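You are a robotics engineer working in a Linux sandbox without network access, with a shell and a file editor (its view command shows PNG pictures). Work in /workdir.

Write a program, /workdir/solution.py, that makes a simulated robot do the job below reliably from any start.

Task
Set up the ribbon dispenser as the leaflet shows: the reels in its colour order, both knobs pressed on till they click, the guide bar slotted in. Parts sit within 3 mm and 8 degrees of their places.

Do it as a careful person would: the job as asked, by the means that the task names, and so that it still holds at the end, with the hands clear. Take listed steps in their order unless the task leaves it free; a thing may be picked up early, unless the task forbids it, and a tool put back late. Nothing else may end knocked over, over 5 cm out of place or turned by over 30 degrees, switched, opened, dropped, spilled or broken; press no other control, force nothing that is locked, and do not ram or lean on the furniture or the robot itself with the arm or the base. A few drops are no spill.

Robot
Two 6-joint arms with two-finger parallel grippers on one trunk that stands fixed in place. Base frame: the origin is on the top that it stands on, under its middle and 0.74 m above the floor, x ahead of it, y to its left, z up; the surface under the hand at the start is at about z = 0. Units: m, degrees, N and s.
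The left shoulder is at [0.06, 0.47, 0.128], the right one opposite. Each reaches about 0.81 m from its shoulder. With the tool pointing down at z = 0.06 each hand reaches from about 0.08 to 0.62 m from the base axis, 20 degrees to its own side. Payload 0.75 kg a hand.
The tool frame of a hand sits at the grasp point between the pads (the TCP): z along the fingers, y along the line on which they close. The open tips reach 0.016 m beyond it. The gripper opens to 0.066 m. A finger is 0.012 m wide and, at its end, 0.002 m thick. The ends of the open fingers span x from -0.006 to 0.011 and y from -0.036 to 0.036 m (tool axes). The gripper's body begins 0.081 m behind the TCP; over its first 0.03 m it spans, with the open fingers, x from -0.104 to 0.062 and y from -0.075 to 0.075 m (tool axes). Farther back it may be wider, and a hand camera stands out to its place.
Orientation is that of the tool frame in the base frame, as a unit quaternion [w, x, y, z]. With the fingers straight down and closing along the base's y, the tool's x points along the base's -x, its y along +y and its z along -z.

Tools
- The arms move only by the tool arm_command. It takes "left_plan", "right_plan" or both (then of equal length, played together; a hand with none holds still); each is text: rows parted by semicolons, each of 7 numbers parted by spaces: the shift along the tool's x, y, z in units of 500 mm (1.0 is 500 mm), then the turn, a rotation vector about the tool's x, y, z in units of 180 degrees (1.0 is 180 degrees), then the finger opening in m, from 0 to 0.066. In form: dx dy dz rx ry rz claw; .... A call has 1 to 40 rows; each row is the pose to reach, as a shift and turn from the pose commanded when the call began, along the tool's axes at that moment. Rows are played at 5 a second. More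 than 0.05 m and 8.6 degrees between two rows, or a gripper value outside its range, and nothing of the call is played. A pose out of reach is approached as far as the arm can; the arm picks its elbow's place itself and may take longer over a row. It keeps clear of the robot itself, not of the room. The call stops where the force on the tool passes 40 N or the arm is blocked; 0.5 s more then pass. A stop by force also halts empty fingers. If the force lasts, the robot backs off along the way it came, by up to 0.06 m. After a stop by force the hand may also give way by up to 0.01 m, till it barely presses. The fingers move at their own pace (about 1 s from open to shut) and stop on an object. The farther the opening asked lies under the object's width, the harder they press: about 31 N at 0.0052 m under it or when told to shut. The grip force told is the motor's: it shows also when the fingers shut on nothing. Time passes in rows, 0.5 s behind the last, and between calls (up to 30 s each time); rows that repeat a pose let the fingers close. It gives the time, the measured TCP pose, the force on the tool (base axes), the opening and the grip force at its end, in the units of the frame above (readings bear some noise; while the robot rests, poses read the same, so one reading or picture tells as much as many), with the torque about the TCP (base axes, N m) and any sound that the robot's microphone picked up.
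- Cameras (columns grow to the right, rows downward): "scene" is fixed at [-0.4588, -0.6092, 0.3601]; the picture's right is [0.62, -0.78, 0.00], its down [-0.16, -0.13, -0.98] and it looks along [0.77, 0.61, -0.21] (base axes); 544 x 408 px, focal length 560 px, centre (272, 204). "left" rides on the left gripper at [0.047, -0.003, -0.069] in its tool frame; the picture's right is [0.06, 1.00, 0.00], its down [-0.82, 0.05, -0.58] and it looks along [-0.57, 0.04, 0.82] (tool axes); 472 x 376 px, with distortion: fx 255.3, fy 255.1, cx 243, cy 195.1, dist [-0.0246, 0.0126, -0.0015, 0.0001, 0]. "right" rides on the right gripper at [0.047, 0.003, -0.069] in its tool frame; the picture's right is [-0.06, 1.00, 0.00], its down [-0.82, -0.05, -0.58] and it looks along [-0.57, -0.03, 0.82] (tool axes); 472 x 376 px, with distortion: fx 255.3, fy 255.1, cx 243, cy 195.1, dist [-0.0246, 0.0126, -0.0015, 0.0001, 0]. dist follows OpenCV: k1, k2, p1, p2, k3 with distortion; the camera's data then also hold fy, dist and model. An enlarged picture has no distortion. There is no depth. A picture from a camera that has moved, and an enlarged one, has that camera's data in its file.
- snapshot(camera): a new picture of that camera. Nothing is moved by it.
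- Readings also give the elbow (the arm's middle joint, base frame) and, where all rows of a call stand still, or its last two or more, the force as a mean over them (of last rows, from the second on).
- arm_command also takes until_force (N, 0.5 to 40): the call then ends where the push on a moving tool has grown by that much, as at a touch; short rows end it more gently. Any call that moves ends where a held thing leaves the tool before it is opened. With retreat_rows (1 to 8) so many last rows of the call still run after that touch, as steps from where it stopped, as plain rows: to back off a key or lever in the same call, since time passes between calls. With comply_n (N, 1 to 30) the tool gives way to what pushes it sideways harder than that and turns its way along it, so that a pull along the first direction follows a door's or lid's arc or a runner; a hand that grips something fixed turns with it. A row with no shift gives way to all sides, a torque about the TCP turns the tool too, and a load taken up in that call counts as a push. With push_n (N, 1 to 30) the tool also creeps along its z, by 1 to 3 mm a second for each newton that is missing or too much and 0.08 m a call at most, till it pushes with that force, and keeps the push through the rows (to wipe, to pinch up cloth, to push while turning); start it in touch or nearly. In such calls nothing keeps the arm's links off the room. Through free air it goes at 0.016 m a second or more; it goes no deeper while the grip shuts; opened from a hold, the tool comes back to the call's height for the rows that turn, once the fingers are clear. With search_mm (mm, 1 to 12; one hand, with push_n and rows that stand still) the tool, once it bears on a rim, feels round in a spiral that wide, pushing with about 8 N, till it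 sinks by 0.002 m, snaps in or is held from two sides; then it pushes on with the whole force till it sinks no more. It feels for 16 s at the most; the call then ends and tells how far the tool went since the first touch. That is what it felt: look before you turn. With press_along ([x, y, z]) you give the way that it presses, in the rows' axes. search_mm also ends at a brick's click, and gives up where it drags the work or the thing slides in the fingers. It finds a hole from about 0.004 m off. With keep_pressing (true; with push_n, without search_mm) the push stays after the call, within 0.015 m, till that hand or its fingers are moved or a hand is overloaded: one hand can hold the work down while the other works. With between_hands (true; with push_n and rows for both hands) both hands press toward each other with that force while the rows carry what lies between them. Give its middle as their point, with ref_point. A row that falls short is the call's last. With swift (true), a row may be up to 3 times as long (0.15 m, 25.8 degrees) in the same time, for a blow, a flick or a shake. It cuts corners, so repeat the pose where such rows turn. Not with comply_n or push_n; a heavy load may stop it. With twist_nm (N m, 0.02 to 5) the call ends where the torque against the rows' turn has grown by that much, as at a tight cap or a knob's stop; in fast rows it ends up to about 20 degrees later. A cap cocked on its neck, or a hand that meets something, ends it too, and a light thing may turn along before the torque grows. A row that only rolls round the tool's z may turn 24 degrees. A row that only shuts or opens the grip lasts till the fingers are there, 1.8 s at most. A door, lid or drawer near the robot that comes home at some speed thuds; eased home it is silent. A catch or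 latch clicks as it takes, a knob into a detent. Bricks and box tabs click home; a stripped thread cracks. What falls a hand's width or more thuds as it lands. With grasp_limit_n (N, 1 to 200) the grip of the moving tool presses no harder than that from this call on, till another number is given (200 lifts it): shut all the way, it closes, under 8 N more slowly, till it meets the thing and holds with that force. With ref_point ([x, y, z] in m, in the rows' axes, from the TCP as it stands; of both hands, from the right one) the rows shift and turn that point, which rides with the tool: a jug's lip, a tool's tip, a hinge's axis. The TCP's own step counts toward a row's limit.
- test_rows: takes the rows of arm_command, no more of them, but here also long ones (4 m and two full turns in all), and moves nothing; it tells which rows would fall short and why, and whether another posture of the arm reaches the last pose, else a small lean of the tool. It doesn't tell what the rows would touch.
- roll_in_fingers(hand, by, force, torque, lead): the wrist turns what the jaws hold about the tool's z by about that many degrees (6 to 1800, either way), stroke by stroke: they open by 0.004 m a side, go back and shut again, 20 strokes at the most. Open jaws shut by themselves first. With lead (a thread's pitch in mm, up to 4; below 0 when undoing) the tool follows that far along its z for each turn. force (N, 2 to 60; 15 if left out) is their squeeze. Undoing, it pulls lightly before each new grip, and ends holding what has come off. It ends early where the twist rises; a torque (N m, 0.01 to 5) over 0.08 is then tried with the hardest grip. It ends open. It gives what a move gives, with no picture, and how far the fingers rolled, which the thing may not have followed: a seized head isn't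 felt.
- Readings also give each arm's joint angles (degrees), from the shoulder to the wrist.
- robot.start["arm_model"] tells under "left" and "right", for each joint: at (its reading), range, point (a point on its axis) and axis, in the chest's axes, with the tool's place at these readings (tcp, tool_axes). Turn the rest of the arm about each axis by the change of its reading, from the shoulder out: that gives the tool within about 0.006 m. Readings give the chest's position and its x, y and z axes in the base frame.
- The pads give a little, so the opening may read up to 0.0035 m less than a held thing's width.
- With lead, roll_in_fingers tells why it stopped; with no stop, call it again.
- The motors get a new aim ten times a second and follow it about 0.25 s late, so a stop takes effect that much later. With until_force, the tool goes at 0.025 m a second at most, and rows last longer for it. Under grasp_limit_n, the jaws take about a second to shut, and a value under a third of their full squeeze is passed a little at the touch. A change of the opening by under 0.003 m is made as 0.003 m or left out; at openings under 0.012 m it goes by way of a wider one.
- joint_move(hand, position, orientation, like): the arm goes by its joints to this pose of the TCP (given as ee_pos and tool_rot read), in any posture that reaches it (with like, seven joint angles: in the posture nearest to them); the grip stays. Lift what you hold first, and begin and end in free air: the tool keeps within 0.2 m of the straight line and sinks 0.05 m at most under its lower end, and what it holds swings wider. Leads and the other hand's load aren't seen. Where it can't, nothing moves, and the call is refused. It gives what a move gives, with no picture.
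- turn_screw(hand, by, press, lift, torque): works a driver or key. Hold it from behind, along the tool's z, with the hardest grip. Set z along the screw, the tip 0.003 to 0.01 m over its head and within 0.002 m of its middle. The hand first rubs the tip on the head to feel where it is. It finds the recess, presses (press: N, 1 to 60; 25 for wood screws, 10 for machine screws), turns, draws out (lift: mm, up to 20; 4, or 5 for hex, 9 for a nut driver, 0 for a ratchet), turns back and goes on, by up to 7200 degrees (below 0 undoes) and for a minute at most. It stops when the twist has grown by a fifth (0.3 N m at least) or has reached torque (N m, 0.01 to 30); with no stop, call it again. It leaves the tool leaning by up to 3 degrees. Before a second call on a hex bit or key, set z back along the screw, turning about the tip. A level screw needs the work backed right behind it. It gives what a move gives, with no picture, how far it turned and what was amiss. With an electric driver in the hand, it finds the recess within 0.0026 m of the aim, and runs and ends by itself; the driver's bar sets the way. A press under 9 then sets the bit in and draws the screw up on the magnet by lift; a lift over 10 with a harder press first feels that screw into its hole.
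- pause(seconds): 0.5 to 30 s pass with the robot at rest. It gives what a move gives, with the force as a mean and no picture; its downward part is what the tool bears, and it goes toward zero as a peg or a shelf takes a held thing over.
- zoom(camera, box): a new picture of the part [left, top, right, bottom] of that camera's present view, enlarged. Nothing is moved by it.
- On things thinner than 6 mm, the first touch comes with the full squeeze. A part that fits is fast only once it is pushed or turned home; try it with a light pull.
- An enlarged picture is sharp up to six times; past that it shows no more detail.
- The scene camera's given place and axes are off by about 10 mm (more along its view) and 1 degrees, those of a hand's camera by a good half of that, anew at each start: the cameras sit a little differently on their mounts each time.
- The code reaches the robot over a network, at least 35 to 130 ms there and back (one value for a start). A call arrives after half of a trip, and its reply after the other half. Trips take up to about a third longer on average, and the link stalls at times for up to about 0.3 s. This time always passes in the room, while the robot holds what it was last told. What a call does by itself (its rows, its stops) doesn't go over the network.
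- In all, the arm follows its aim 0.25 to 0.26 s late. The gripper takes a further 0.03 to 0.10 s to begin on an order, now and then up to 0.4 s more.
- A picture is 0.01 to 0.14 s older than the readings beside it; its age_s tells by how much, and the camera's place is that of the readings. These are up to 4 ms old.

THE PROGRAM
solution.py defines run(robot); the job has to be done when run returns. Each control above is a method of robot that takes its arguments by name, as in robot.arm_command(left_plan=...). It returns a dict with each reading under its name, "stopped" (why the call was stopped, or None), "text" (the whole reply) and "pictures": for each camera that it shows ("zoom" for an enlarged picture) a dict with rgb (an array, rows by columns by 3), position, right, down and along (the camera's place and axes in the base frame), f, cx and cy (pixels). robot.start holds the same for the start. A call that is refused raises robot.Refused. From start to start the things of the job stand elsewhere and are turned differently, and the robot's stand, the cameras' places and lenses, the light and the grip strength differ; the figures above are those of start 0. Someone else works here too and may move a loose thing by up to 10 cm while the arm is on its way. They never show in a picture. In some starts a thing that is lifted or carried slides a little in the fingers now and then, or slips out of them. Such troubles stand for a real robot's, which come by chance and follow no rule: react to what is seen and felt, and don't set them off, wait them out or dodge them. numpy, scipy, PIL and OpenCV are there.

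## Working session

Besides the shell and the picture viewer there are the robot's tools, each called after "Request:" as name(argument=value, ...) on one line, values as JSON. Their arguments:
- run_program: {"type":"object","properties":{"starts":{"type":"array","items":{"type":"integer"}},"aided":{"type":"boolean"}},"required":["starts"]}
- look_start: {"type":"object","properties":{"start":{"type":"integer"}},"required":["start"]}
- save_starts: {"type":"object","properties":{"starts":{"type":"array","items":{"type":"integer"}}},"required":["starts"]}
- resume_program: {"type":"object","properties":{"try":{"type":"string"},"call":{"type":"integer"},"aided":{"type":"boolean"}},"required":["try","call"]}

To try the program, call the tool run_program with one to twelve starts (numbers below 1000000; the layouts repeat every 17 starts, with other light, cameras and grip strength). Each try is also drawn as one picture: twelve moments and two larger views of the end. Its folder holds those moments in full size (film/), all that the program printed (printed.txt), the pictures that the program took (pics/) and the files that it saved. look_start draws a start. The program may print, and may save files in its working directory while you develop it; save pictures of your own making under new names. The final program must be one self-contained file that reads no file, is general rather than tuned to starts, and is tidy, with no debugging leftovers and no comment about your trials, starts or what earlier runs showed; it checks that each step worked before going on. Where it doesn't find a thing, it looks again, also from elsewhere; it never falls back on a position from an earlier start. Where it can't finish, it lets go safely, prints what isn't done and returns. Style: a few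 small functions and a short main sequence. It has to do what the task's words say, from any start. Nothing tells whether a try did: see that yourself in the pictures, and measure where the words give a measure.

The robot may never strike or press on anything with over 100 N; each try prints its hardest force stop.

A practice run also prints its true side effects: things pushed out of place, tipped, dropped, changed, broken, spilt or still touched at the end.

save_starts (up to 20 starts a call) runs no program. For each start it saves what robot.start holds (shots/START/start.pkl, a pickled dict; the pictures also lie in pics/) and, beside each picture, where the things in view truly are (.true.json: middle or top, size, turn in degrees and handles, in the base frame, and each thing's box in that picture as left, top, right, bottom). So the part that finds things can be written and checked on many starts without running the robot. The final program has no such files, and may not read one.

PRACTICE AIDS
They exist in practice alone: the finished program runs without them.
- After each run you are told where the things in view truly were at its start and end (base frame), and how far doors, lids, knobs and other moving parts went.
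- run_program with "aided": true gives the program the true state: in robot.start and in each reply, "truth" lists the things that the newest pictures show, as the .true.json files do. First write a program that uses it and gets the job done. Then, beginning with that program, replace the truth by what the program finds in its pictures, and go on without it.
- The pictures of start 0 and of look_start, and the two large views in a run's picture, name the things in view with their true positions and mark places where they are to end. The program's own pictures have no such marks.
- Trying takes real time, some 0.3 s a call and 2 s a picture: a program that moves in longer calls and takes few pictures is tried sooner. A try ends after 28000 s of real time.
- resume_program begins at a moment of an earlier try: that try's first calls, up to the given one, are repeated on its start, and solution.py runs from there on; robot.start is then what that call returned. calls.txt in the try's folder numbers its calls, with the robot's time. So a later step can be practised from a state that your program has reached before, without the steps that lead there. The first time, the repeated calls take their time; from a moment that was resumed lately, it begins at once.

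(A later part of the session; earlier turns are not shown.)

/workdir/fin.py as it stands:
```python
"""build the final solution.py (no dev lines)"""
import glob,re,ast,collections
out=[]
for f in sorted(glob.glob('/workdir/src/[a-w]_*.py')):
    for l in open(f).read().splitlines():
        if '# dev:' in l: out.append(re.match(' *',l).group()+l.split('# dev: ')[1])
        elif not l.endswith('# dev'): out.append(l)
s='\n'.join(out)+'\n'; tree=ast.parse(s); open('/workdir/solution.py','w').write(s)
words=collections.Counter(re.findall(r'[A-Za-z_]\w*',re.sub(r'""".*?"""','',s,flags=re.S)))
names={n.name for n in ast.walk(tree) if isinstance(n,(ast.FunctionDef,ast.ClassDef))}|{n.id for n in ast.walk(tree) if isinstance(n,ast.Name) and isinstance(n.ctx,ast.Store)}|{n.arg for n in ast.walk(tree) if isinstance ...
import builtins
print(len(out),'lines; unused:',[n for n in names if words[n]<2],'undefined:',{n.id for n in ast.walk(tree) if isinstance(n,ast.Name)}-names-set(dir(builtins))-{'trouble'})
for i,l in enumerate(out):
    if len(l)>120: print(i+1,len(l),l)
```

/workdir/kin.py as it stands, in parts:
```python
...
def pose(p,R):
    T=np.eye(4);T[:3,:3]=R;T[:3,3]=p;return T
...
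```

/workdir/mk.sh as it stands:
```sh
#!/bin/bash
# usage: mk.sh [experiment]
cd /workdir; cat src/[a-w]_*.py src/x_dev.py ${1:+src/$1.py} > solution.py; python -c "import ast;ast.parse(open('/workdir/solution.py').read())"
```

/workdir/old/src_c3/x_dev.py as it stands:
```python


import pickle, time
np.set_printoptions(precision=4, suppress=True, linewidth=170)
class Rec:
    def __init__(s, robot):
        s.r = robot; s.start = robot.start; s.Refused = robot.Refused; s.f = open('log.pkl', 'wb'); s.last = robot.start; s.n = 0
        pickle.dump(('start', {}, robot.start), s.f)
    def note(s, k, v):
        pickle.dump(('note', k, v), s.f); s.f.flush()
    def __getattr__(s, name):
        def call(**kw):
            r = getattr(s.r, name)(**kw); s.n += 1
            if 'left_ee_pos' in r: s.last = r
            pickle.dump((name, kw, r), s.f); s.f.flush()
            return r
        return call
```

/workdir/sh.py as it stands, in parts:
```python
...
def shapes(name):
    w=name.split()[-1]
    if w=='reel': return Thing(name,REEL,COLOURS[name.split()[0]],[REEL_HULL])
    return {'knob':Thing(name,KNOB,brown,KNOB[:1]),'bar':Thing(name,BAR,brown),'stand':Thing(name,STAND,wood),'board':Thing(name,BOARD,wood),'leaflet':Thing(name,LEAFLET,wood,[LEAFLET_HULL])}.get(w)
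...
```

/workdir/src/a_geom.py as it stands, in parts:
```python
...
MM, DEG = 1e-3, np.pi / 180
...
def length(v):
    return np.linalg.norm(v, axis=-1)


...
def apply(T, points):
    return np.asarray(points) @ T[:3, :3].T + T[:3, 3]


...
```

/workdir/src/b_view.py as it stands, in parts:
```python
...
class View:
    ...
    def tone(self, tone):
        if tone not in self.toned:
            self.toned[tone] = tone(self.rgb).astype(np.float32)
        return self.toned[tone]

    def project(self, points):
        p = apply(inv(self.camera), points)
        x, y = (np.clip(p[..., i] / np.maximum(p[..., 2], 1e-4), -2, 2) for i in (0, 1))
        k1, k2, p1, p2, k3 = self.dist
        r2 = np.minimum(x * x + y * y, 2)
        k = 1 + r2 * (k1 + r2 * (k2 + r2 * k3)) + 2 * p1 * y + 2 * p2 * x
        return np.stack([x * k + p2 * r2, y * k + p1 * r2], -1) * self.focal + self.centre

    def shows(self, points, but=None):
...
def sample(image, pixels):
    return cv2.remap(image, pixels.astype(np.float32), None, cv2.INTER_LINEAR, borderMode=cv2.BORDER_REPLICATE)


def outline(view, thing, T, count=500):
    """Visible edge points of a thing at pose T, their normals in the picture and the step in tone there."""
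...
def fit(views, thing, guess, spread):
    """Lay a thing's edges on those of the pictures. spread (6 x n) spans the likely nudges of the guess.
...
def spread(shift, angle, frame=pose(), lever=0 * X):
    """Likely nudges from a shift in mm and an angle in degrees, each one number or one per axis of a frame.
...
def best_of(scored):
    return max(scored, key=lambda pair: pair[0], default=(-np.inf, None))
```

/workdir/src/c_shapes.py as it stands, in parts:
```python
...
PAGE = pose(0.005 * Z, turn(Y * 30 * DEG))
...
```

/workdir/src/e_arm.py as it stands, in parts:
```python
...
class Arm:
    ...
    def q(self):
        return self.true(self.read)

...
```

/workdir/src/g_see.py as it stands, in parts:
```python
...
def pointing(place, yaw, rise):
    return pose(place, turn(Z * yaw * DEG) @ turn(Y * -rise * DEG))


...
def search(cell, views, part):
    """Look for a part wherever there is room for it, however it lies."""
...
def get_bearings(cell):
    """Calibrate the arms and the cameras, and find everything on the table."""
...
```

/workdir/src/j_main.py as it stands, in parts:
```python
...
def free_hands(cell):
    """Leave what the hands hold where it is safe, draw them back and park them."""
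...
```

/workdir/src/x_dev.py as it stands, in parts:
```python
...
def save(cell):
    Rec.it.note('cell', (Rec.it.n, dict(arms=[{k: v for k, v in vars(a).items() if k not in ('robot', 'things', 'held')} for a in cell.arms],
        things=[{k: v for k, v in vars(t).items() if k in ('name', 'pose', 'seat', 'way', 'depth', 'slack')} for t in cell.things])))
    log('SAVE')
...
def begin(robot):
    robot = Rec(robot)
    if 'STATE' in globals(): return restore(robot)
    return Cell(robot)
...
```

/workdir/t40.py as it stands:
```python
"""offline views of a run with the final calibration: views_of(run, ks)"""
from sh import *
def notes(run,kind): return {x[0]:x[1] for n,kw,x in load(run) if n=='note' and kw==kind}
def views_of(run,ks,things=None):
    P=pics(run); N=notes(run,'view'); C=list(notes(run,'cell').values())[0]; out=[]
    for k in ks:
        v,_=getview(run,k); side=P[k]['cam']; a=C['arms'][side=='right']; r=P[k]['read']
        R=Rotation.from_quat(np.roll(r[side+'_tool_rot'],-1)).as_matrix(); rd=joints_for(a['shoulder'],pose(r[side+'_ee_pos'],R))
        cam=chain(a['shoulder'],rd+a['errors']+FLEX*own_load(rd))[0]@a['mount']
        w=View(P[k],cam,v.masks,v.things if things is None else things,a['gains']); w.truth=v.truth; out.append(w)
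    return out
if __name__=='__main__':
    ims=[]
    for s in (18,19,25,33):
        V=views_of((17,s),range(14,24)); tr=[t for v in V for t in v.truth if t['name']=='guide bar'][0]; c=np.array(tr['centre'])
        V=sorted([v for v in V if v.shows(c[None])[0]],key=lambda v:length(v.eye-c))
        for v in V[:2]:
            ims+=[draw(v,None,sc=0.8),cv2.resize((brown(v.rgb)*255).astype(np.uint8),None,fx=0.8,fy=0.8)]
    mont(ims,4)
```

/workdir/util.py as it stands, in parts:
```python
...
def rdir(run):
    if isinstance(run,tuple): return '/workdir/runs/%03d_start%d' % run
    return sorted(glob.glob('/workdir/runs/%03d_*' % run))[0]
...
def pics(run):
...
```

View /workdir/v/a.png

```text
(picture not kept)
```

```bash
cd /workdir; cat src/b_view.py; cat sh.py dv.py | head -70
```

```text
# ---------------------------------------------------------------- fitting shapes to pictures

OPPONENTS = np.array([[0.33, 1.5, 0], [0.33, -1.5, 1.2], [0.33, 0, -1.2]], np.float32)


def camera_of(picture):
    return pose(picture['position'], turn(rotvec(np.c_[picture['right'], picture['down'], picture['along']])))


class View:
    """A picture and its camera. masks are things that ride with the camera, things those that stand around."""

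    def __init__(self, picture, camera, masks, things=(), gains=1.0):
        self.camera, self.masks, self.things, self.arm, self.read = camera, masks, things, None, None
        self.focal = np.array([picture['f'], picture.get('fy', picture['f'])])
        self.centre = np.array([picture['cx'], picture['cy']]) - 0.5
        self.dist = np.array(picture.get('dist', np.zeros(5)), float)
        self.rgb = cv2.GaussianBlur((picture['rgb'] * gains).astype(np.float32), (0, 0), 0.6)
        self.size, self.toned = np.array(self.rgb.shape[1::-1]), {}

    @property
    def eye(self):
        return self.camera[:3, 3]

    def tone(self, tone):
        if tone not in self.toned:
            self.toned[tone] = tone(self.rgb).astype(np.float32)
        return self.toned[tone]

    def project(self, points):
        p = apply(inv(self.camera), points)
        x, y = (np.clip(p[..., i] / np.maximum(p[..., 2], 1e-4), -2, 2) for i in (0, 1))
        k1, k2, p1, p2, k3 = self.dist
        r2 = np.minimum(x * x + y * y, 2)
        k = 1 + r2 * (k1 + r2 * (k2 + r2 * k3)) + 2 * p1 * y + 2 * p2 * x
        return np.stack([x * k + p2 * r2, y * k + p1 * r2], -1) * self.focal + self.centre

    def shows(self, points, but=None):
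        pixels = self.project(points)
        seen = ((pixels > 3) & (pixels < self.size - 4)).all(-1)
        for mask in self.masks:
            seen[seen] = ~mask.hides(0 * X, apply(inv(self.camera), points[seen]))
        for thing in self.things:
            if thing.tone and thing.pose is not None and thing is not but:
                seen[seen] = ~thing.hides(self.eye, points[seen])
        return seen


def sample(image, pixels):
    return cv2.remap(image, pixels.astype(np.float32), None, cv2.INTER_LINEAR, borderMode=cv2.BORDER_REPLICATE)


def outline(view, thing, T, count=500):
    """Visible edge points of a thing at pose T, their normals in the picture and the step in tone there."""
    eye = apply(inv(T), view.eye)
    ends = np.vstack([solid.edges(eye) for solid in thing.solids])
    run = np.r_[0, np.cumsum(length(np.diff(unit(ends - eye), axis=1)[:, 0]))]
    at = np.interp(np.arange(0, run[-1], 1 / view.focal[0]), run, np.arange(len(run)))
    along = np.diff(ends, axis=1)[at.astype(int), 0]
    points = ends[at.astype(int), 0] + along * (at % 1)[:, None]
    keep = np.nonzero(view.shows(apply(T, points), thing))[0]
    keep = keep[::len(keep) // count + 1]
    points, along, rays = points[keep], unit(along[keep]), points[keep] - eye
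    across = unit(np.cross(rays, along)) * 0.4 * MM
    depths, tones = np.stack([s.hit(eye, np.vstack([rays, rays + across, rays - across])) for s in thing.solids], 1)
    tones = np.take_along_axis(tones, depths.argmin(0)[None], 0).reshape(3, -1)
    keep = depths.min(0)[:len(rays)] > 1 - 0.3 * MM / length(rays)
    here, ahead, aside = (view.project(apply(T, points + d)) for d in (0, along * MM, across))
    normals = unit(ahead - here)[:, ::-1] * [1, -1]
    normals *= np.sign(((aside - here) * normals).sum(1, keepdims=True))
    return apply(T, points[keep]), normals[keep], (tones[1] - tones[2])[keep]


def edge_strengths(view, tone, pixels, normals, steps, reach):
    """For each edge point and each half pixel along its normal: how well such an edge shows, and the contrast."""
    lines = pixels[:, None] + normals[:, None] * np.arange(-reach - 2, reach + 2.1, 0.5)[:, None]
    sideways = normals[:, None, ::-1] * [1, -1]
    colours, tones = (sum(sample(image, lines + k * sideways) for k in (-1.5, 0, 1.5)) / 3
                      for image in (view.rgb, view.tone(tone)))
    contrast = length(gaussian_filter1d(colours @ OPPONENTS, 1.2, axis=1, order=1))
    strength = contrast / (gaussian_filter1d(colours.mean(2), 8, axis=1) + 25) / 0.02
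    agrees = ramp(gaussian_filter1d(tones, 2.5, axis=1, order=1) * steps[:, None], 0.003, 0.025)
    gate = np.where(np.abs(steps)[:, None] > 0.9, 0.2 + 0.8 * agrees, np.where(np.abs(steps)[:, None] > 0.1, 1, 0.5))
    return (gate * strength ** 2 / (1 + strength ** 2))[:, 4:-4], contrast[:, 4:-4]


def nearest_edges(offsets, strengths, contrast, within=2.5):
    """Offset and strength of the likeliest peak of contrast on each line."""
    before, here, after = contrast[:, :-2], contrast[:, 1:-1], contrast[:, 2:]
    peaks = strengths[:, 1:-1] * (here >= before) * (here >= after)
    peaks *= ramp(here / (here.max(1, keepdims=True) + 1e-6), 0.15, 0.5)
    fine = offsets[1:-1] + np.clip(0.25 * (after - before) / np.maximum(2 * here - before - after, 1e-6), -0.25, 0.25)
    best = np.arange(len(peaks)), (peaks * np.exp(-0.5 * (fine / within) ** 2)).argmax(1)
    return fine[best], peaks[best]


def best_step(offsets, strengths, J, start):
    """Random search for the step, in units of the prior's spread, that lays most edge points on edges."""
    rng = np.random.default_rng(0)
    rows, blur = np.arange(len(J)), offsets[-1] / 4
    steps = np.vstack([np.zeros(J.shape[1]), start + rng.normal(size=(1500, J.shape[1]))])
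    while blur > 0.6:
        table = cv2.dilate(strengths, np.ones((1, 2 * int(blur) + 1)))
        table = gaussian_filter1d(table, blur, axis=1, mode='constant')
        table[:, [0, -1]] = 0
        columns = np.clip(np.rint(2 * (steps @ J.T - offsets[0])), 0, len(offsets) - 1).astype(int)
        score = table[rows, columns].mean(1) - 0.002 * ((steps - start) ** 2).sum(1)
        best = steps[np.argsort(-score)[:30]]
        scatter = np.linalg.cholesky(np.linalg.inv(J.T @ J / len(J) * (2.5 / blur) ** 2 + 6 * np.eye(J.shape[1])))
        steps = np.vstack([best, np.repeat(best, 15, 0) + rng.normal(size=(450, J.shape[1])) @ scatter.T])
        blur *= 0.75
    return steps[0]


def edge_table(views, thing, T, spread, limit):
    """Offsets searched, edge strengths and contrasts there, and the pixels that each edge point moves per nudge."""
    lines, rates = [], []
    for view in views:
        points, normals, steps = outline(view, thing, T, 200 + 400 // len(views))
        if len(points) > 15:
            pixels = view.project(points)
            moves = spread.T[:, None, :3] + np.cross(spread.T[:, None, 3:], points - T[:3, 3])
            rates.append(((view.project(points + 0.01 * moves) - pixels) * normals).sum(2).T / 0.01)
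            lines.append((view, thing.tone, pixels, normals, steps))
    if not lines:
        return None
    J = np.vstack(rates)
    reach = int(np.clip(max(np.percentile(length(J), [50, 90]) * [2.5, 1.5]), 4, limit))
    return np.arange(-reach, reach + 0.1, 0.5), *np.hstack([edge_strengths(*line, reach) for line in lines]), J


def fit(views, thing, guess, spread):
    """Lay a thing's edges on those of the pictures. spread (6 x n) spans the likely nudges of the guess.

    Returns the share of the edges that the pictures bear out, and the pose."""
    state, quality = np.zeros(spread.shape[1]), 0.0
    for limit in (40, 8, 4, 4, 4):
        table = edge_table(views, thing, nudged(guess, spread @ state), spread, limit)
        if table is None:
            return 0.0, guess
        offsets, strengths, contrast, J = table
        if limit > 4:
            some = slice(None, None, len(J) // 250 + 1)
            state += best_step(offsets, strengths[some], J[some], -state)
            continue
        miss, found = nearest_edges(offsets, strengths, contrast)
        step = np.zeros_like(state)
        for _ in range(6):
            weight = found / (1 + ((miss - J @ step) / 0.8) ** 2) ** 2
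            step = np.linalg.solve(J.T * weight @ J + np.eye(len(state)), J.T @ (weight * miss) - state)
        state, quality = state + step, np.mean(found * (np.abs(miss - J @ step) < 1.2))
    return quality, nudged(guess, spread @ state)


def spread(shift, angle, frame=pose(), lever=0 * X):
    """Likely nudges from a shift in mm and an angle in degrees, each one number or one per axis of a frame.

    lever leads from the pivot to the thing."""
    nudges = np.kron(np.eye(2), frame[:3, :3]) * np.r_[np.ones(3) * shift * MM, np.ones(3) * angle * DEG]
    nudges[:3, 3:] = np.cross(nudges[3:, 3:].T, lever).T
    return nudges


def best_of(scored):
    return max(scored, key=lambda pair: pair[0], default=(-np.inf, None))
"""sh.py run start p1 p2 ... [-s scale] [-c cols] [-r]: show pictures with the fits logged for them"""
from sc import *
import sys
def shapes(name):
    w=name.split()[-1]
    if w=='reel': return Thing(name,REEL,COLOURS[name.split()[0]],[REEL_HULL])
    return {'knob':Thing(name,KNOB,brown,KNOB[:1]),'bar':Thing(name,BAR,brown),'stand':Thing(name,STAND,wood),'board':Thing(name,BOARD,wood),'leaflet':Thing(name,LEAFLET,wood,[LEAFLET_HULL])}.get(w)
def getview(run,k):
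    L=load(run); P=pics(run); d=[v[1] for n,kw,v in L if n=='note' and kw=='view' and v[0]==k]
    if not d: v=View(P[k],camera_of(P[k]),[]); v.truth=P[k]['truth']; v.pic=P[k]; return v,[]
    d=d[0]; things=[]
    for n,T in d['things']:
        t=shapes(n)
        if t: t.pose=T; things.append(t)
    v=View(P[k],d['camera'],[Thing('f',[m],T=T) for m,T in zip(FINGER_MASKS.values(),d['masks'])],things,d['gains']); v.tool=d['tool']; v.truth=P[k]['truth']; v.pic=P[k]
    S=[(min([t for t in things if t.name==n],key=lambda t:9 if t.pose is None else length((t.pose-T)[:3,3])),T) for nn,kw,x in L if nn=='note' and kw=='show' and x[0]==k for n,T in x[1] if T is not None]
    return v,S
if __name__=='__main__':
    a=sys.argv[1:]; opt=lambda k,d: type(d)([a.pop(a.index(k)+1),a.remove(k)][0]) if k in a else d
    sc=opt('-s',1.0); cols=opt('-c',4); raw=opt('-r',0); run=(int(a[0]),int(a[1])); ims=[]; K=[]
    for k in a[2:]: K+=range(int(k.split('-')[0]),int(k.split('-')[-1])+1)
    for k in K:
        v,S=getview(run,k); im=draw(v,None,sc=sc)
        for t,T in S*(not raw): draw(v,t,T,im,sc)
        ims.append(im)
    mont(ims,min(cols,len(ims)),labels=K)
import glob
from util import *
for f in sorted(glob.glob('/workdir/src/[a-w]_*.py')): exec(compile(open(f).read(),f,'exec'))
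U6=np.r_[[MM]*3,[DEG]*3]
def draw(view, solids, T, im=None, sc=1):
    if im is None: im=cv2.resize(np.clip(view.rgb,0,255).astype(np.uint8),None,fx=sc,fy=sc,interpolation=cv2.INTER_CUBIC)
    if T is None: return im
    P,N,S=outline(view,solids,T)
    for u,s in zip(view.project(P),S):
        cv2.circle(im,tuple(np.rint(((u+.5)*sc-.5)*16).astype(int)),10,(0,255,0) if abs(s)>.9 else (255,0,255),-1,cv2.LINE_AA,4)
    return im
def thing(p,name): return [t for t in p['truth'] if name in t['name']]
class Fake:
    def __init__(s,start): s.start=start
def log(*a,**k): pass
```

```bash
cd /workdir && cat > src/y9.py <<'EOF'


def find_parts(*a): pass
def run(robot):
    cell = begin(robot)
    free_hands(cell)
    try:
        get_bearings(cell)
    except Trouble as e:
        print(e)
    save(cell)
    print('survey only; leaflet', cell.leaflet.pose[:3, 3])
EOF
./mk.sh y9; df -h /workdir | tail -1
```

```text
/dev/vda        252G  3.2G   79G   4% /
```

Request:
run_program(starts=[17,19,20,21,22,23,24,25,26,27,28,29], aided=true)

```text
start 17: the program ran to its end; ended at 77 s after 48 calls; force stops 0; side effects: none; picture: runs/032_start17/film.png
truly, at the start (base frame, m): dispenser stand middle [0.293, 0.051, 0.051], turned -88.0 degrees; ribbon reel middle [0.375, 0.476, 0.042], turned 132.0 degrees; ribbon reel middle [0.377, -0.143, 0.042], turned -49.0 degrees; ribbon reel middle [0.238, 0.474, 0.042], turned -138.0 degrees; ribbon reel middle [0.3, -0.414, 0.011], turned 129.0 degrees; ribbon reel middle [0.33, 0.387, 0.043], turned -107.0 degrees; ribbon reel middle [0.357, -0.264, 0.042], turned 176.0 degrees; guide bar middle [0.184, -0.219, 0.028], turned -95.0 degrees; end knob middle [0.245, -0.155, 0.029], turned 175.0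 degrees; ribbon dispenser leaflet middle [0.519, 0.061, 0.133], turned -91.0 degrees; reel and bar board middle [0.263, -0.226, 0.013], turned -95.0 degrees; reel board middle [0.285, 0.362, 0.01], turned -93.0 degrees
truly, at the end (base frame, m): dispenser stand middle [0.293, 0.051, 0.051], turned -88.0 degrees; ribbon reel middle [0.375, 0.476, 0.042], turned 132.0 degrees; ribbon reel middle [0.377, -0.143, 0.042], turned -49.0 degrees; ribbon reel middle [0.238, 0.474, 0.042], turned -138.0 degrees; ribbon reel middle [0.3, -0.414, 0.011], turned 129.0 degrees; ribbon reel middle [0.33, 0.387, 0.043], turned -107.0 degrees; ribbon reel middle [0.357, -0.264, 0.042], turned 176.0 degrees; guide bar middle [0.184, -0.219, 0.028], turned -95.0 degrees; end knob middle [0.257, 0.294, 0.029], turned -2.0 degrees; end knob middle [0.245, -0.155, 0.029], turned 175.0 degrees; reel board middle [0.285, 0.362, 0.01], turned -93.0 degrees; reel and bar board middle [0.263, -0.226, 0.013], turned -95.0 degrees
survey only; leaflet [ 0.419  0.068 -0.001]

start 19: the program ran to its end; ended at 76 s after 49 calls; force stops 0; side effects: none; picture: runs/032_start19/film.png
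truly, at the start (base frame, m): dispenser stand middle [0.286, 0.023, 0.051], turned -46.0 degrees; ribbon reel middle [0.293, 0.413, 0.042], turned -75.0 degrees; ribbon reel middle [0.311, -0.328, 0.042], turned -62.0 degrees; ribbon reel middle [0.452, 0.209, 0.011], turned 149.0 degrees; ribbon reel middle [0.315, -0.569, 0.027], turned 172.0 degrees; ribbon reel middle [0.416, 0.379, 0.042], turned 180.0 degrees; ribbon reel middle [0.424, -0.288, 0.042], turned 34.0 degrees; guide bar middle [0.249, -0.257, 0.028], turned -92.0 degrees; end knob middle [0.286, 0.238, 0.029], turned -1.0 degrees; end knob middle [0.307, -0.19, 0.029], turned 177.0 degrees; ribbon dispenser leaflet middle [0.575, 0.042, 0.133], turned -91.0 degrees; reel board middle [0.312, 0.307, 0.01], turned -91.0 degrees; reel and bar board middle [0.329, -0.261, 0.013], turned -92.0 degrees
truly, at the end (base frame, m): dispenser stand middle [0.286, 0.023, 0.051], turned -46.0 degrees; ribbon reel middle [0.293, 0.413, 0.042], turned -75.0 degrees; ribbon reel middle [0.311, -0.328, 0.042], turned -62.0 degrees; ribbon reel middle [0.452, 0.209, 0.011], turned 149.0 degrees; ribbon reel middle [0.315, -0.569, 0.027], turned 172.0 degrees; ribbon reel middle [0.416, 0.379, 0.042], turned 180.0 degrees; ribbon reel middle [0.424, -0.288, 0.042], turned 34.0 degrees; guide bar middle [0.249, -0.257, 0.028], turned -92.0 degrees; end knob middle [0.286, 0.238, 0.029], turned -1.0 degrees; end knob middle [0.307, -0.19, 0.029], turned 177.0 degrees; reel board middle [0.312, 0.307, 0.01], turned -91.0 degrees; reel and bar board middle [0.329, -0.261, 0.013], turned -92.0 degrees
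survey only; leaflet [ 0.485  0.051 -0.003]

start 20: the program ran to its end; ended at 78 s after 49 calls; force stops 0; side effects: none; picture: runs/032_start20/film.png
truly, at the start (base frame, m): dispenser stand middle [0.291, 0.003, 0.051], turned 170.0 degrees; ribbon reel middle [0.414, 0.421, 0.011], turned 36.0 degrees; ribbon reel middle [0.477, -0.413, 0.042], turned 32.0 degrees; ribbon reel middle [0.349, 0.343, 0.042], turned -12.0 degrees; ribbon reel middle [0.373, -0.345, 0.042], turned -179.0 degrees; ribbon reel middle [0.459, 0.243, 0.042], turned 39.0 degrees; ribbon reel middle [0.498, -0.208, 0.024], turned 45.0 degrees; guide bar middle [0.29, -0.306, 0.028], turned -86.0 degrees; end knob middle [0.338, 0.182, 0.029], turned -2.0 degrees; end knob middle [0.34, -0.232, 0.029], turned -176.0 degrees; reel and bar board middle [0.37, -0.299, 0.013], turned -86.0 degrees; ribbon dispenser leaflet middle [0.613, 0.011, 0.133], turned -92.0 degrees; reel board middle [0.365, 0.251, 0.01], turned -92.0 degrees
truly, at the end (base frame, m): dispenser stand middle [0.291, 0.003, 0.051], turned 170.0 degrees; ribbon reel middle [0.414, 0.421, 0.011], turned 36.0 degrees; ribbon reel middle [0.477, -0.413, 0.042], turned 32.0 degrees; ribbon reel middle [0.349, 0.343, 0.042], turned -12.0 degrees; ribbon reel middle [0.373, -0.345, 0.042], turned -179.0 degrees; ribbon reel middle [0.459, 0.243, 0.042], turned 39.0 degrees; ribbon reel middle [0.498, -0.208, 0.024], turned 45.0 degrees; guide bar middle [0.29, -0.306, 0.028], turned -86.0 degrees; end knob middle [0.338, 0.182, 0.029], turned -2.0 degrees; end knob middle [0.34, -0.232, 0.029], turned -176.0 degrees; reel and bar board middle [0.37, -0.299, 0.013], turned -86.0 degrees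; reel board middle [0.365, 0.251, 0.01], turned -92.0 degrees
survey only; leaflet [ 0.518  0.012 -0.   ]

start 21: the program ran to its end; ended at 77 s after 48 calls; force stops 0; side effects: none; picture: runs/032_start21/film.png
truly, at the start (base frame, m): dispenser stand middle [0.288, 0.023, 0.051], turned 111.0 degrees; ribbon reel middle [0.282, 0.433, 0.042], turned 133.0 degrees; ribbon reel middle [0.383, -0.326, 0.042], turned 96.0 degrees; ribbon reel middle [0.451, 0.229, 0.011], turned -44.0 degrees; ribbon reel middle [0.462, -0.242, 0.011], turned -48.0 degrees; ribbon reel middle [0.468, 0.375, 0.011], turned 141.0 degrees; ribbon reel middle [0.446, -0.192, 0.011], turned 85.0 degrees; guide bar middle [0.223, -0.283, 0.028], turned -94.0 degrees; end knob middle [0.284, 0.261, 0.029], turned -5.0 degrees; end knob middle [0.283, -0.217, 0.029], turned 176.0 degrees; reel and bar board middle [0.303, -0.288, 0.013], turned -94.0 degrees; ribbon dispenser leaflet middle [0.571, 0.031, 0.133], turned -91.0 degrees; reel board middle [0.314, 0.328, 0.01], turned -95.0 degrees
truly, at the end (base frame, m): dispenser stand middle [0.288, 0.023, 0.051], turned 111.0 degrees; ribbon reel middle [0.282, 0.433, 0.042], turned 133.0 degrees; ribbon reel middle [0.383, -0.326, 0.042], turned 96.0 degrees; ribbon reel middle [0.451, 0.229, 0.011], turned -44.0 degrees; ribbon reel middle [0.462, -0.242, 0.011], turned -48.0 degrees; ribbon reel middle [0.468, 0.375, 0.011], turned 141.0 degrees; ribbon reel middle [0.446, -0.192, 0.011], turned 85.0 degrees; guide bar middle [0.223, -0.283, 0.028], turned -94.0 degrees; end knob middle [0.284, 0.261, 0.029], turned -5.0 degrees; end knob middle [0.283, -0.217, 0.029], turned 176.0 degrees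; reel board middle [0.314, 0.328, 0.01], turned -95.0 degrees; reel and bar board middle [0.303, -0.288, 0.013], turned -94.0 degrees
survey only; leaflet [ 0.475  0.036 -0.001]

start 22: the program ran to its end; ended at 82 s after 51 calls; force stops 0; side effects: none; picture: runs/032_start22/film.png
truly, at the start (base frame, m): dispenser stand middle [0.253, -0.005, 0.051], turned 26.0 degrees; ribbon reel middle [0.383, 0.297, 0.044], turned 27.0 degrees; ribbon reel middle [0.4, -0.285, 0.042], turned -1.0 degrees; ribbon reel middle [0.295, 0.395, 0.042], turned -124.0 degrees; ribbon reel middle [0.349, -0.401, 0.042], turned 88.0 degrees; ribbon reel middle [0.419, 0.224, 0.042], turned 159.0 degrees; ribbon reel middle [0.317, -0.314, 0.042], turned -178.0 degrees; guide bar middle [0.227, -0.288, 0.028], turned -92.0 degrees; end knob middle [0.307, 0.23, 0.029], turned -5.0 degrees; end knob middle [0.284, -0.22, 0.029], turned 178.0 degrees; ribbon dispenser leaflet middle [0.58, -0.001, 0.133], turned -90.0 degrees; reel and bar board middle [0.307, -0.291, 0.013], turned -92.0 degrees; reel board middle [0.338, 0.297, 0.01], turned -95.0 degrees
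truly, at the end (base frame, m): dispenser stand middle [0.253, -0.005, 0.051], turned 26.0 degrees; ribbon reel middle [0.383, 0.297, 0.044], turned 27.0 degrees; ribbon reel middle [0.4, -0.285, 0.042], turned -1.0 degrees; ribbon reel middle [0.295, 0.395, 0.042], turned -124.0 degrees; ribbon reel middle [0.349, -0.401, 0.042], turned 88.0 degrees; ribbon reel middle [0.419, 0.224, 0.042], turned 159.0 degrees; ribbon reel middle [0.317, -0.314, 0.042], turned -178.0 degrees; guide bar middle [0.227, -0.288, 0.028], turned -92.0 degrees; end knob middle [0.307, 0.23, 0.029], turned -5.0 degrees; end knob middle [0.284, -0.22, 0.029], turned 178.0 degrees; reel board middle [0.338, 0.297, 0.01], turned -95.0 degrees; reel and bar board middle [0.307, -0.291, 0.013], turned -92.0 degrees
survey only; leaflet [ 0.476 -0.005 -0.001]

start 23: the program ran to its end; ended at 78 s after 51 calls; force stops 0; side effects: none; picture: runs/032_start23/film.png
truly, at the start (base frame, m): dispenser stand middle [0.303, 0.016, 0.051], turned 167.0 degrees; ribbon reel middle [0.325, 0.481, 0.042], turned -130.0 degrees; ribbon reel middle [0.472, -0.28, 0.042], turned -9.0 degrees; ribbon reel middle [0.332, 0.247, 0.042], turned -84.0 degrees; ribbon reel middle [0.356, -0.234, 0.042], turned 102.0 degrees; ribbon reel middle [0.427, 0.409, 0.042], turned -175.0 degrees; ribbon reel middle [0.368, -0.319, 0.042], turned 136.0 degrees; guide bar middle [0.298, -0.27, 0.028], turned -82.0 degrees; end knob middle [0.33, 0.286, 0.029], turned 4.0 degrees; end knob middle [0.344, -0.194, 0.029], turned -173.0 degrees; reel and bar board middle [0.378, -0.26, 0.013], turned -82.0 degrees; ribbon dispenser leaflet middle [0.621, 0.02, 0.133], turned -90.0 degrees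; reel board middle [0.351, 0.357, 0.01], turned -87.0 degrees
truly, at the end (base frame, m): dispenser stand middle [0.303, 0.016, 0.051], turned 167.0 degrees; ribbon reel middle [0.325, 0.481, 0.042], turned -130.0 degrees; ribbon reel middle [0.472, -0.28, 0.042], turned -9.0 degrees; ribbon reel middle [0.332, 0.247, 0.042], turned -84.0 degrees; ribbon reel middle [0.356, -0.234, 0.042], turned 102.0 degrees; ribbon reel middle [0.427, 0.409, 0.042], turned -175.0 degrees; ribbon reel middle [0.368, -0.319, 0.042], turned 136.0 degrees; guide bar middle [0.298, -0.27, 0.028], turned -82.0 degrees; end knob middle [0.33, 0.286, 0.029], turned 4.0 degrees; end knob middle [0.344, -0.194, 0.029], turned -173.0 degrees; reel board middle [0.351, 0.357, 0.01], turned -87.0 degrees; reel and bar board middle [0.378, -0.26, 0.013], turned -82.0 degrees
survey only; leaflet [ 0.521  0.023 -0.002]

start 24: the program ran to its end; ended at 79 s after 49 calls; force stops 0; side effects: none; picture: runs/032_start24/film.png
truly, at the start (base frame, m): dispenser stand middle [0.282, 0.036, 0.051], turned 30.0 degrees; ribbon reel middle [0.44, 0.429, 0.042], turned -130.0 degrees; ribbon reel middle [0.293, -0.336, 0.042], turned 134.0 degrees; ribbon reel middle [0.39, 0.215, 0.042], turned 177.0 degrees; ribbon reel middle [0.378, -0.508, 0.027], turned -12.0 degrees; ribbon reel middle [0.406, 0.331, 0.042], turned -65.0 degrees; ribbon reel middle [0.37, -0.145, 0.042], turned -90.0 degrees; guide bar middle [0.245, -0.22, 0.028], turned -90.0 degrees; end knob middle [0.284, 0.284, 0.029], turned -9.0 degrees; end knob middle [0.301, -0.15, 0.029], turned 180.0 degrees; reel and bar board middle [0.325, -0.22, 0.013], turned -90.0 degrees; ribbon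 dispenser leaflet middle [0.57, 0.046, 0.133], turned -92.0 degrees; reel board middle [0.319, 0.349, 0.01], turned -99.0 degrees
truly, at the end (base frame, m): dispenser stand middle [0.282, 0.036, 0.051], turned 30.0 degrees; ribbon reel middle [0.44, 0.429, 0.042], turned -130.0 degrees; ribbon reel middle [0.293, -0.336, 0.042], turned 134.0 degrees; ribbon reel middle [0.39, 0.215, 0.042], turned 177.0 degrees; ribbon reel middle [0.378, -0.508, 0.027], turned -12.0 degrees; ribbon reel middle [0.406, 0.331, 0.042], turned -65.0 degrees; ribbon reel middle [0.37, -0.145, 0.042], turned -90.0 degrees; guide bar middle [0.245, -0.22, 0.028], turned -90.0 degrees; end knob middle [0.284, 0.284, 0.029], turned -9.0 degrees; end knob middle [0.301, -0.15, 0.029], turned 180.0 degrees; reel board middle [0.319, 0.349, 0.01], turned -99.0 degrees; reel and bar board middle [0.325, -0.22, 0.013], turned -90.0 degrees
survey only; leaflet [ 0.477  0.051 -0.002]

start 25: the program ran to its end; ended at 79 s after 48 calls; force stops 0; side effects: none; picture: runs/032_start25/film.png
truly, at the start (base frame, m): dispenser stand middle [0.28, 0.051, 0.051], turned -95.0 degrees; ribbon reel middle [0.344, 0.484, 0.042], turned 132.0 degrees; ribbon reel middle [0.259, -0.222, 0.042], turned 66.0 degrees; ribbon reel middle [0.383, 0.395, 0.042], turned 168.0 degrees; ribbon reel middle [0.432, -0.304, 0.011], turned 2.0 degrees; ribbon reel middle [0.261, 0.478, 0.042], turned -56.0 degrees; ribbon reel middle [0.541, -0.255, 0.027], turned 95.0 degrees; guide bar middle [0.201, -0.229, 0.028], turned -93.0 degrees; end knob middle [0.24, 0.295, 0.029], turned -9.0 degrees; end knob middle [0.26, -0.163, 0.029], turned 176.0 degrees; reel and bar board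 middle [0.28, -0.234, 0.013], turned -93.0 degrees; reel board middle [0.276, 0.359, 0.01], turned -100.0 degrees; ribbon dispenser leaflet middle [0.525, 0.065, 0.133], turned -90.0 degrees
truly, at the end (base frame, m): dispenser stand middle [0.28, 0.051, 0.051], turned -95.0 degrees; ribbon reel middle [0.344, 0.484, 0.042], turned 132.0 degrees; ribbon reel middle [0.259, -0.222, 0.042], turned 66.0 degrees; ribbon reel middle [0.383, 0.395, 0.042], turned 168.0 degrees; ribbon reel middle [0.432, -0.304, 0.011], turned 2.0 degrees; ribbon reel middle [0.261, 0.478, 0.042], turned -56.0 degrees; ribbon reel middle [0.541, -0.255, 0.027], turned 95.0 degrees; guide bar middle [0.201, -0.229, 0.028], turned -93.0 degrees; end knob middle [0.24, 0.295, 0.029], turned -9.0 degrees; end knob middle [0.26, -0.163, 0.029], turned 176.0 degrees; reel board middle [0.276, 0.359, 0.01], turned -100.0 degrees; reel and bar board middle [0.28, -0.234, 0.013], turned -93.0 degrees
survey only; leaflet [ 0.43   0.067 -0.002]

start 26: the program ran to its end; ended at 78 s after 48 calls; force stops 0; side effects: none; picture: runs/032_start26/film.png
truly, at the start (base frame, m): dispenser stand middle [0.333, 0.063, 0.051], turned -52.0 degrees; ribbon reel middle [0.423, 0.491, 0.042], turned 111.0 degrees; ribbon reel middle [0.443, -0.314, 0.042], turned -18.0 degrees; ribbon reel middle [0.478, 0.282, 0.042], turned 3.0 degrees; ribbon reel middle [0.336, -0.342, 0.042], turned 177.0 degrees; ribbon reel middle [0.46, 0.361, 0.042], turned -164.0 degrees; ribbon reel middle [0.455, -0.144, 0.042], turned 126.0 degrees; guide bar middle [0.269, -0.234, 0.028], turned -99.0 degrees; end knob middle [0.338, 0.305, 0.029], turned 11.0 degrees; end knob middle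 [0.335, -0.174, 0.029], turned 171.0 degrees; reel and bar board middle [0.348, -0.247, 0.013], turned -99.0 degrees; ribbon dispenser leaflet middle [0.622, 0.065, 0.133], turned -90.0 degrees; reel board middle [0.349, 0.378, 0.01], turned -79.0 degrees
truly, at the end (base frame, m): dispenser stand middle [0.333, 0.063, 0.051], turned -52.0 degrees; ribbon reel middle [0.423, 0.491, 0.042], turned 111.0 degrees; ribbon reel middle [0.443, -0.314, 0.042], turned -18.0 degrees; ribbon reel middle [0.478, 0.282, 0.042], turned 3.0 degrees; ribbon reel middle [0.336, -0.342, 0.042], turned 177.0 degrees; ribbon reel middle [0.46, 0.361, 0.042], turned -164.0 degrees; ribbon reel middle [0.455, -0.144, 0.042], turned 126.0 degrees; guide bar middle [0.269, -0.234, 0.028], turned -99.0 degrees; end knob middle [0.338, 0.305, 0.029], turned 11.0 degrees; end knob middle [0.335, -0.174, 0.029], turned 171.0 degrees; reel board middle [0.349, 0.378, 0.01], turned -79.0 degrees; reel and bar board middle [0.348, -0.247, 0.013], turned -99.0 degrees
survey only; leaflet [0.521 0.062 0.001]

start 27: the program ran to its end; ended at 77 s after 48 calls; force stops 0; side effects: none; picture: runs/032_start27/film.png
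truly, at the start (base frame, m): dispenser stand middle [0.277, 0.101, 0.051], turned 9.0 degrees; ribbon reel middle [0.296, 0.431, 0.042], turned 32.0 degrees; ribbon reel middle [0.313, -0.252, 0.042], turned 169.0 degrees; ribbon reel middle [0.397, 0.193, 0.023], turned -159.0 degrees; ribbon reel middle [0.413, -0.156, 0.042], turned -37.0 degrees; ribbon reel middle [0.395, 0.53, 0.011], turned -76.0 degrees; ribbon reel middle [0.439, -0.301, 0.042], turned -58.0 degrees; guide bar middle [0.238, -0.203, 0.028], turned -80.0 degrees; end knob middle [0.304, 0.28, 0.029], turned 5.0 degrees; end knob middle [0.281, -0.125, 0.029], turned -170.0 degrees; reel and bar board middle [0.317, -0.19, 0.013], turned -80.0 degrees; ribbon dispenser leaflet middle [0.566, 0.038, 0.133], turned -89.0 degrees; reel board middle [0.322, 0.352, 0.01], turned -85.0 degrees
truly, at the end (base frame, m): dispenser stand middle [0.277, 0.101, 0.051], turned 9.0 degrees; ribbon reel middle [0.296, 0.431, 0.042], turned 32.0 degrees; ribbon reel middle [0.313, -0.252, 0.042], turned 169.0 degrees; ribbon reel middle [0.397, 0.193, 0.023], turned -159.0 degrees; ribbon reel middle [0.413, -0.156, 0.042], turned -37.0 degrees; ribbon reel middle [0.395, 0.53, 0.011], turned -76.0 degrees; ribbon reel middle [0.439, -0.301, 0.042], turned -58.0 degrees; guide bar middle [0.238, -0.203, 0.028], turned -80.0 degrees; end knob middle [0.304, 0.28, 0.029], turned 5.0 degrees; end knob middle [0.281, -0.125, 0.029], turned -170.0 degrees; reel board middle [0.322, 0.352, 0.01], turned -85.0 degrees; reel and bar board middle [0.317, -0.19, 0.013], turned -80.0 degrees
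survey only; leaflet [ 0.473  0.035 -0.002]

start 28: the program ran to its end; ended at 82 s after 49 calls; force stops 0; side effects: none; picture: runs/032_start28/film.png
truly, at the start (base frame, m): dispenser stand middle [0.289, 0.059, 0.051], turned 47.0 degrees; ribbon reel middle [0.356, 0.443, 0.042], turned 46.0 degrees; ribbon reel middle [0.515, -0.35, 0.011], turned -88.0 degrees; ribbon reel middle [0.442, 0.49, 0.042], turned 148.0 degrees; ribbon reel middle [0.659, -0.213, 0.027], turned -87.0 degrees; ribbon reel middle [0.51, 0.205, 0.011], turned 138.0 degrees; ribbon reel middle [0.357, -0.321, 0.042], turned 145.0 degrees; guide bar middle [0.293, -0.254, 0.028], turned -92.0 degrees; end knob middle [0.333, 0.3, 0.029], turned 1.0 degrees; end knob middle [0.35, -0.186, 0.029], turned 178.0 degrees; reel and bar board middle [0.372, -0.257, 0.013], turned -92.0 degrees; ribbon dispenser leaflet middle [0.633, 0.086, 0.133], turned -90.0 degrees; reel board middle [0.357, 0.37, 0.01], turned -90.0 degrees
truly, at the end (base frame, m): dispenser stand middle [0.289, 0.059, 0.051], turned 47.0 degrees; ribbon reel middle [0.356, 0.443, 0.042], turned 46.0 degrees; ribbon reel middle [0.515, -0.35, 0.011], turned -88.0 degrees; ribbon reel middle [0.442, 0.49, 0.042], turned 148.0 degrees; ribbon reel middle [0.659, -0.213, 0.027], turned -87.0 degrees; ribbon reel middle [0.51, 0.205, 0.011], turned 138.0 degrees; ribbon reel middle [0.357, -0.321, 0.042], turned 145.0 degrees; guide bar middle [0.293, -0.254, 0.028], turned -92.0 degrees; end knob middle [0.333, 0.3, 0.029], turned 1.0 degrees; end knob middle [0.35, -0.186, 0.029], turned 178.0 degrees; reel board middle [0.357, 0.37, 0.01], turned -90.0 degrees; reel and bar board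 middle [0.372, -0.257, 0.013], turned -92.0 degrees
survey only; leaflet [ 0.54   0.084 -0.001]

start 29: the program ran to its end; ended at 82 s after 49 calls; force stops 0; side effects: none; picture: runs/032_start29/film.png
truly, at the start (base frame, m): dispenser stand middle [0.225, 0.028, 0.051], turned 47.0 degrees; ribbon reel middle [0.416, 0.237, 0.024], turned 149.0 degrees; ribbon reel middle [0.37, -0.266, 0.042], turned -99.0 degrees; ribbon reel middle [0.384, 0.372, 0.041], turned -22.0 degrees; ribbon reel middle [0.367, -0.377, 0.042], turned -42.0 degrees; ribbon reel middle [0.246, 0.436, 0.042], turned -46.0 degrees; ribbon reel middle [0.268, -0.159, 0.042], turned 62.0 degrees; guide bar middle [0.198, -0.287, 0.028], turned -87.0 degrees; end knob middle [0.256, 0.242, 0.029], turned 1.0 degrees; end knob middle [0.25, -0.216, 0.029], turned -178.0 degrees; ribbon dispenser leaflet middle [0.525, 0.015, 0.133], turned -90.0 degrees; reel and bar board middle [0.278, -0.284, 0.013], turned -87.0 degrees; reel board middle [0.28, 0.312, 0.01], turned -89.0 degrees
truly, at the end (base frame, m): dispenser stand middle [0.225, 0.028, 0.051], turned 47.0 degrees; ribbon reel middle [0.416, 0.237, 0.024], turned 149.0 degrees; ribbon reel middle [0.37, -0.266, 0.042], turned -99.0 degrees; ribbon reel middle [0.384, 0.372, 0.041], turned -22.0 degrees; ribbon reel middle [0.367, -0.377, 0.042], turned -42.0 degrees; ribbon reel middle [0.246, 0.436, 0.042], turned -46.0 degrees; ribbon reel middle [0.268, -0.159, 0.042], turned 62.0 degrees; guide bar middle [0.198, -0.287, 0.028], turned -87.0 degrees; end knob middle [0.256, 0.242, 0.029], turned 1.0 degrees; end knob middle [0.25, -0.216, 0.029], turned -178.0 degrees; reel board middle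 [0.28, 0.312, 0.01], turned -89.0 degrees; reel and bar board middle [0.278, -0.284, 0.013], turned -87.0 degrees
survey only; leaflet [ 0.428  0.011 -0.001]
```

```bash
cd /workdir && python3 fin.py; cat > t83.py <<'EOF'
"""leaflet finder on recorded surveys"""
from t40 import *
def surveys():
    for run,which in [((31,18),0),((31,18),1),((31,18),2),((31,154),0),((31,33),0)]+[((32,s),0) for s in (17,*range(19,30))]:
        import re
        L=[l for l in open(rdir(run)+'/log.txt') if 'calibration' in l]; p=int(re.search(r' p(\d+)',L[2*which+1]).group(1))
        C=list(notes(run,'cell').values())[0]; things=[]
        for t in C['things']:
            if t['name'] in('stand','board'): s=shapes(t['name']); s.pose=t['pose']; things.append(s)
        V=views_of(run,range(p-9,p+1),things)
        tr=[t for q in pics(run)[:30] for t in (q['truth'] or []) if 'leaflet' in t['name']][0]
        yield run,V,pointing((*tr['centre'][:2],0),tr['yaw']+90,0)@pose(-0.0965*X)
def blue_share(views,T):
    g=np.stack(np.meshgrid(0,np.linspace(-200,200,15),np.linspace(10,290,10)),-1).reshape(-1,3)*MM; pts=apply(T@PAGE,g)
    t=[sample(v.tone(bluish),v.project(pts)[None])[0,v.shows(pts)] for v in views]
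    return np.concatenate(t).mean()
if __name__=='__main__':
    leaflet=shapes('leaflet')
    for run,V,true in surveys():
        guesses = [pose((x, y, 0)) for x in np.arange(0.38, 0.6, 0.04) for y in np.arange(-0.08, 0.2, 0.08)]
        F=[fit(V, leaflet, T, spread((20, 25, 2), (0.3, 0.3, 3))) for T in guesses]
        good=[f for f in F if length((f[1]-true)[:2,3])<0.02]; bad=sorted([f for f in F if length((f[1]-true)[:2,3])>0.04],key=lambda f:-f[0])
        d=lambda f:'q %.2f n %4d blue %.2f'%(f[0],sum(len(outline(v,leaflet,f[1],9999)[0]) for v in V),blue_share(V,f[1]))
        print(run,len(good),'true:',d(fit(V,leaflet,true,spread(3,0.5))),'| best good %.2f'%best_of(good)[0],'| bad:',*[d(f)+' '+str(((f[1]-true)[:2,3]/MM).round()) for f in bad[:2]],flush=True)
EOF
time python3 t83.py 2>&1 | head -30
```

```text
1615 lines; unused: [] undefined: set()
Traceback (most recent call last):
  File "/workdir/t83.py", line 2, in <module>
    from t40 import *
  File "/workdir/t40.py", line 2, in <module>
    from sh import *
  File "/workdir/sh.py", line 2, in <module>
    from sc import *
  File "/workdir/sc.py", line 2, in <module>
    import sv
  File "/workdir/sv.py", line 2, in <module>
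    SV=pickle.load(open('v/surveys.pkl','rb'))
                   ~~~~^^^^^^^^^^^^^^^^^^^^^^
FileNotFoundError: [Errno 2] No such file or directory: 'v/surveys.pkl'
real	0m0.687s
user	0m0.483s
sys	0m0.084s
```

```bash
cd /workdir && sed -i 's/^from sc import \*/from dv import */' sh.py && time timeout 550 python3 t83.py 2>&1 | head -30
```

```text
(31, 18) 3 true: q 0.30 n 3256 blue 0.03 | best good 0.30 | bad: q 0.21 n 2689 blue 0.07 [-0. 76.] q 0.20 n 2932 blue 0.12 [ -1. 120.]
(31, 18) 3 true: q 0.31 n 3274 blue 0.03 | best good 0.31 | bad: q 0.20 n 2786 blue 0.07 [-0. 76.] q 0.20 n 2965 blue 0.12 [ -1. 117.]
(31, 18) 3 true: q 0.31 n 3253 blue 0.03 | best good 0.31 | bad: q 0.23 n  856 blue 0.00 [209. 201.] q 0.20 n 2744 blue 0.07 [-0. 76.]
(31, 154) 3 true: q 0.42 n 3187 blue 0.03 | best good 0.42 | bad: q 0.30 n 2860 blue 0.20 [ -0. 120.] q 0.30 n 2862 blue 0.20 [ -0. 120.]
(31, 33) 3 true: q 0.40 n 2687 blue 0.02 | best good 0.40 | bad: q 0.28 n 2408 blue 0.15 [  7. 118.] q 0.28 n 2408 blue 0.15 [  7. 118.]
(32, 17) 5 true: q 0.59 n 2958 blue 0.02 | best good 0.59 | bad: q 0.35 n 3029 blue 0.10 [-4. 60.] q 0.35 n 3033 blue 0.10 [-4. 60.]
(32, 19) 6 true: q 0.53 n 2216 blue 0.02 | best good 0.53 | bad: q 0.40 n 1875 blue 0.24 [  6. 126.] q 0.40 n 1875 blue 0.24 [  6. 126.]
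(32, 20) 3 true: q 0.62 n 1915 blue 0.04 | best good 0.62 | bad: q 0.37 n 1980 blue 0.26 [  6. 116.] q 0.37 n 1980 blue 0.26 [  6. 116.]
(32, 21) 6 true: q 0.48 n 2527 blue 0.01 | best good 0.48 | bad: q 0.35 n 1817 blue 0.27 [  4. 155.] q 0.35 n 1819 blue 0.27 [  4. 156.]
(32, 22) 3 true: q 0.55 n 2599 blue 0.01 | best good 0.55 | bad: q 0.36 n 2482 blue 0.10 [-7. 50.] q 0.36 n 2484 blue 0.10 [-7. 50.]
(32, 23) 5 true: q 0.59 n 1819 blue 0.02 | best good 0.59 | bad: q 0.40 n 1736 blue 0.13 [ -3. -67.] q 0.40 n 1736 blue 0.13 [ -3. -67.]
(32, 24) 6 true: q 0.56 n 2335 blue 0.02 | best good 0.57 | bad: q 0.43 n 1777 blue 0.24 [  8. 120.] q 0.43 n 1775 blue 0.24 [  8. 121.]
(32, 25) 6 true: q 0.53 n 3192 blue 0.02 | best good 0.53 | bad: q 0.37 n 2421 blue 0.22 [  0. 121.] q 0.34 n 2838 blue 0.16 [ 0. 75.]
(32, 26) 5 true: q 0.53 n 1921 blue 0.01 | best good 0.52 | bad: q 0.42 n 1521 blue 0.21 [ -4. 113.] q 0.42 n 1521 blue 0.21 [ -4. 113.]
(32, 27) 6 true: q 0.59 n 2636 blue 0.01 | best good 0.60 | bad: q 0.41 n 2488 blue 0.24 [  1. 117.] q 0.41 n 2488 blue 0.24 [  1. 117.]
(32, 28) 3 true: q 0.55 n 1857 blue 0.04 | best good 0.55 | bad: q 0.41 n 1435 blue 0.21 [  5. 103.] q 0.39 n 1856 blue 0.11 [ 4. 51.]
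(32, 29) 3 true: q 0.49 n 3351 blue 0.01 | best good 0.49 | bad: q 0.36 n 2790 blue 0.08 [ 0. 50.] q 0.31 n 3014 blue 0.23 [  -2. -120.]
real	1m20.677s
user	1m19.571s
sys	0m0.905s
```

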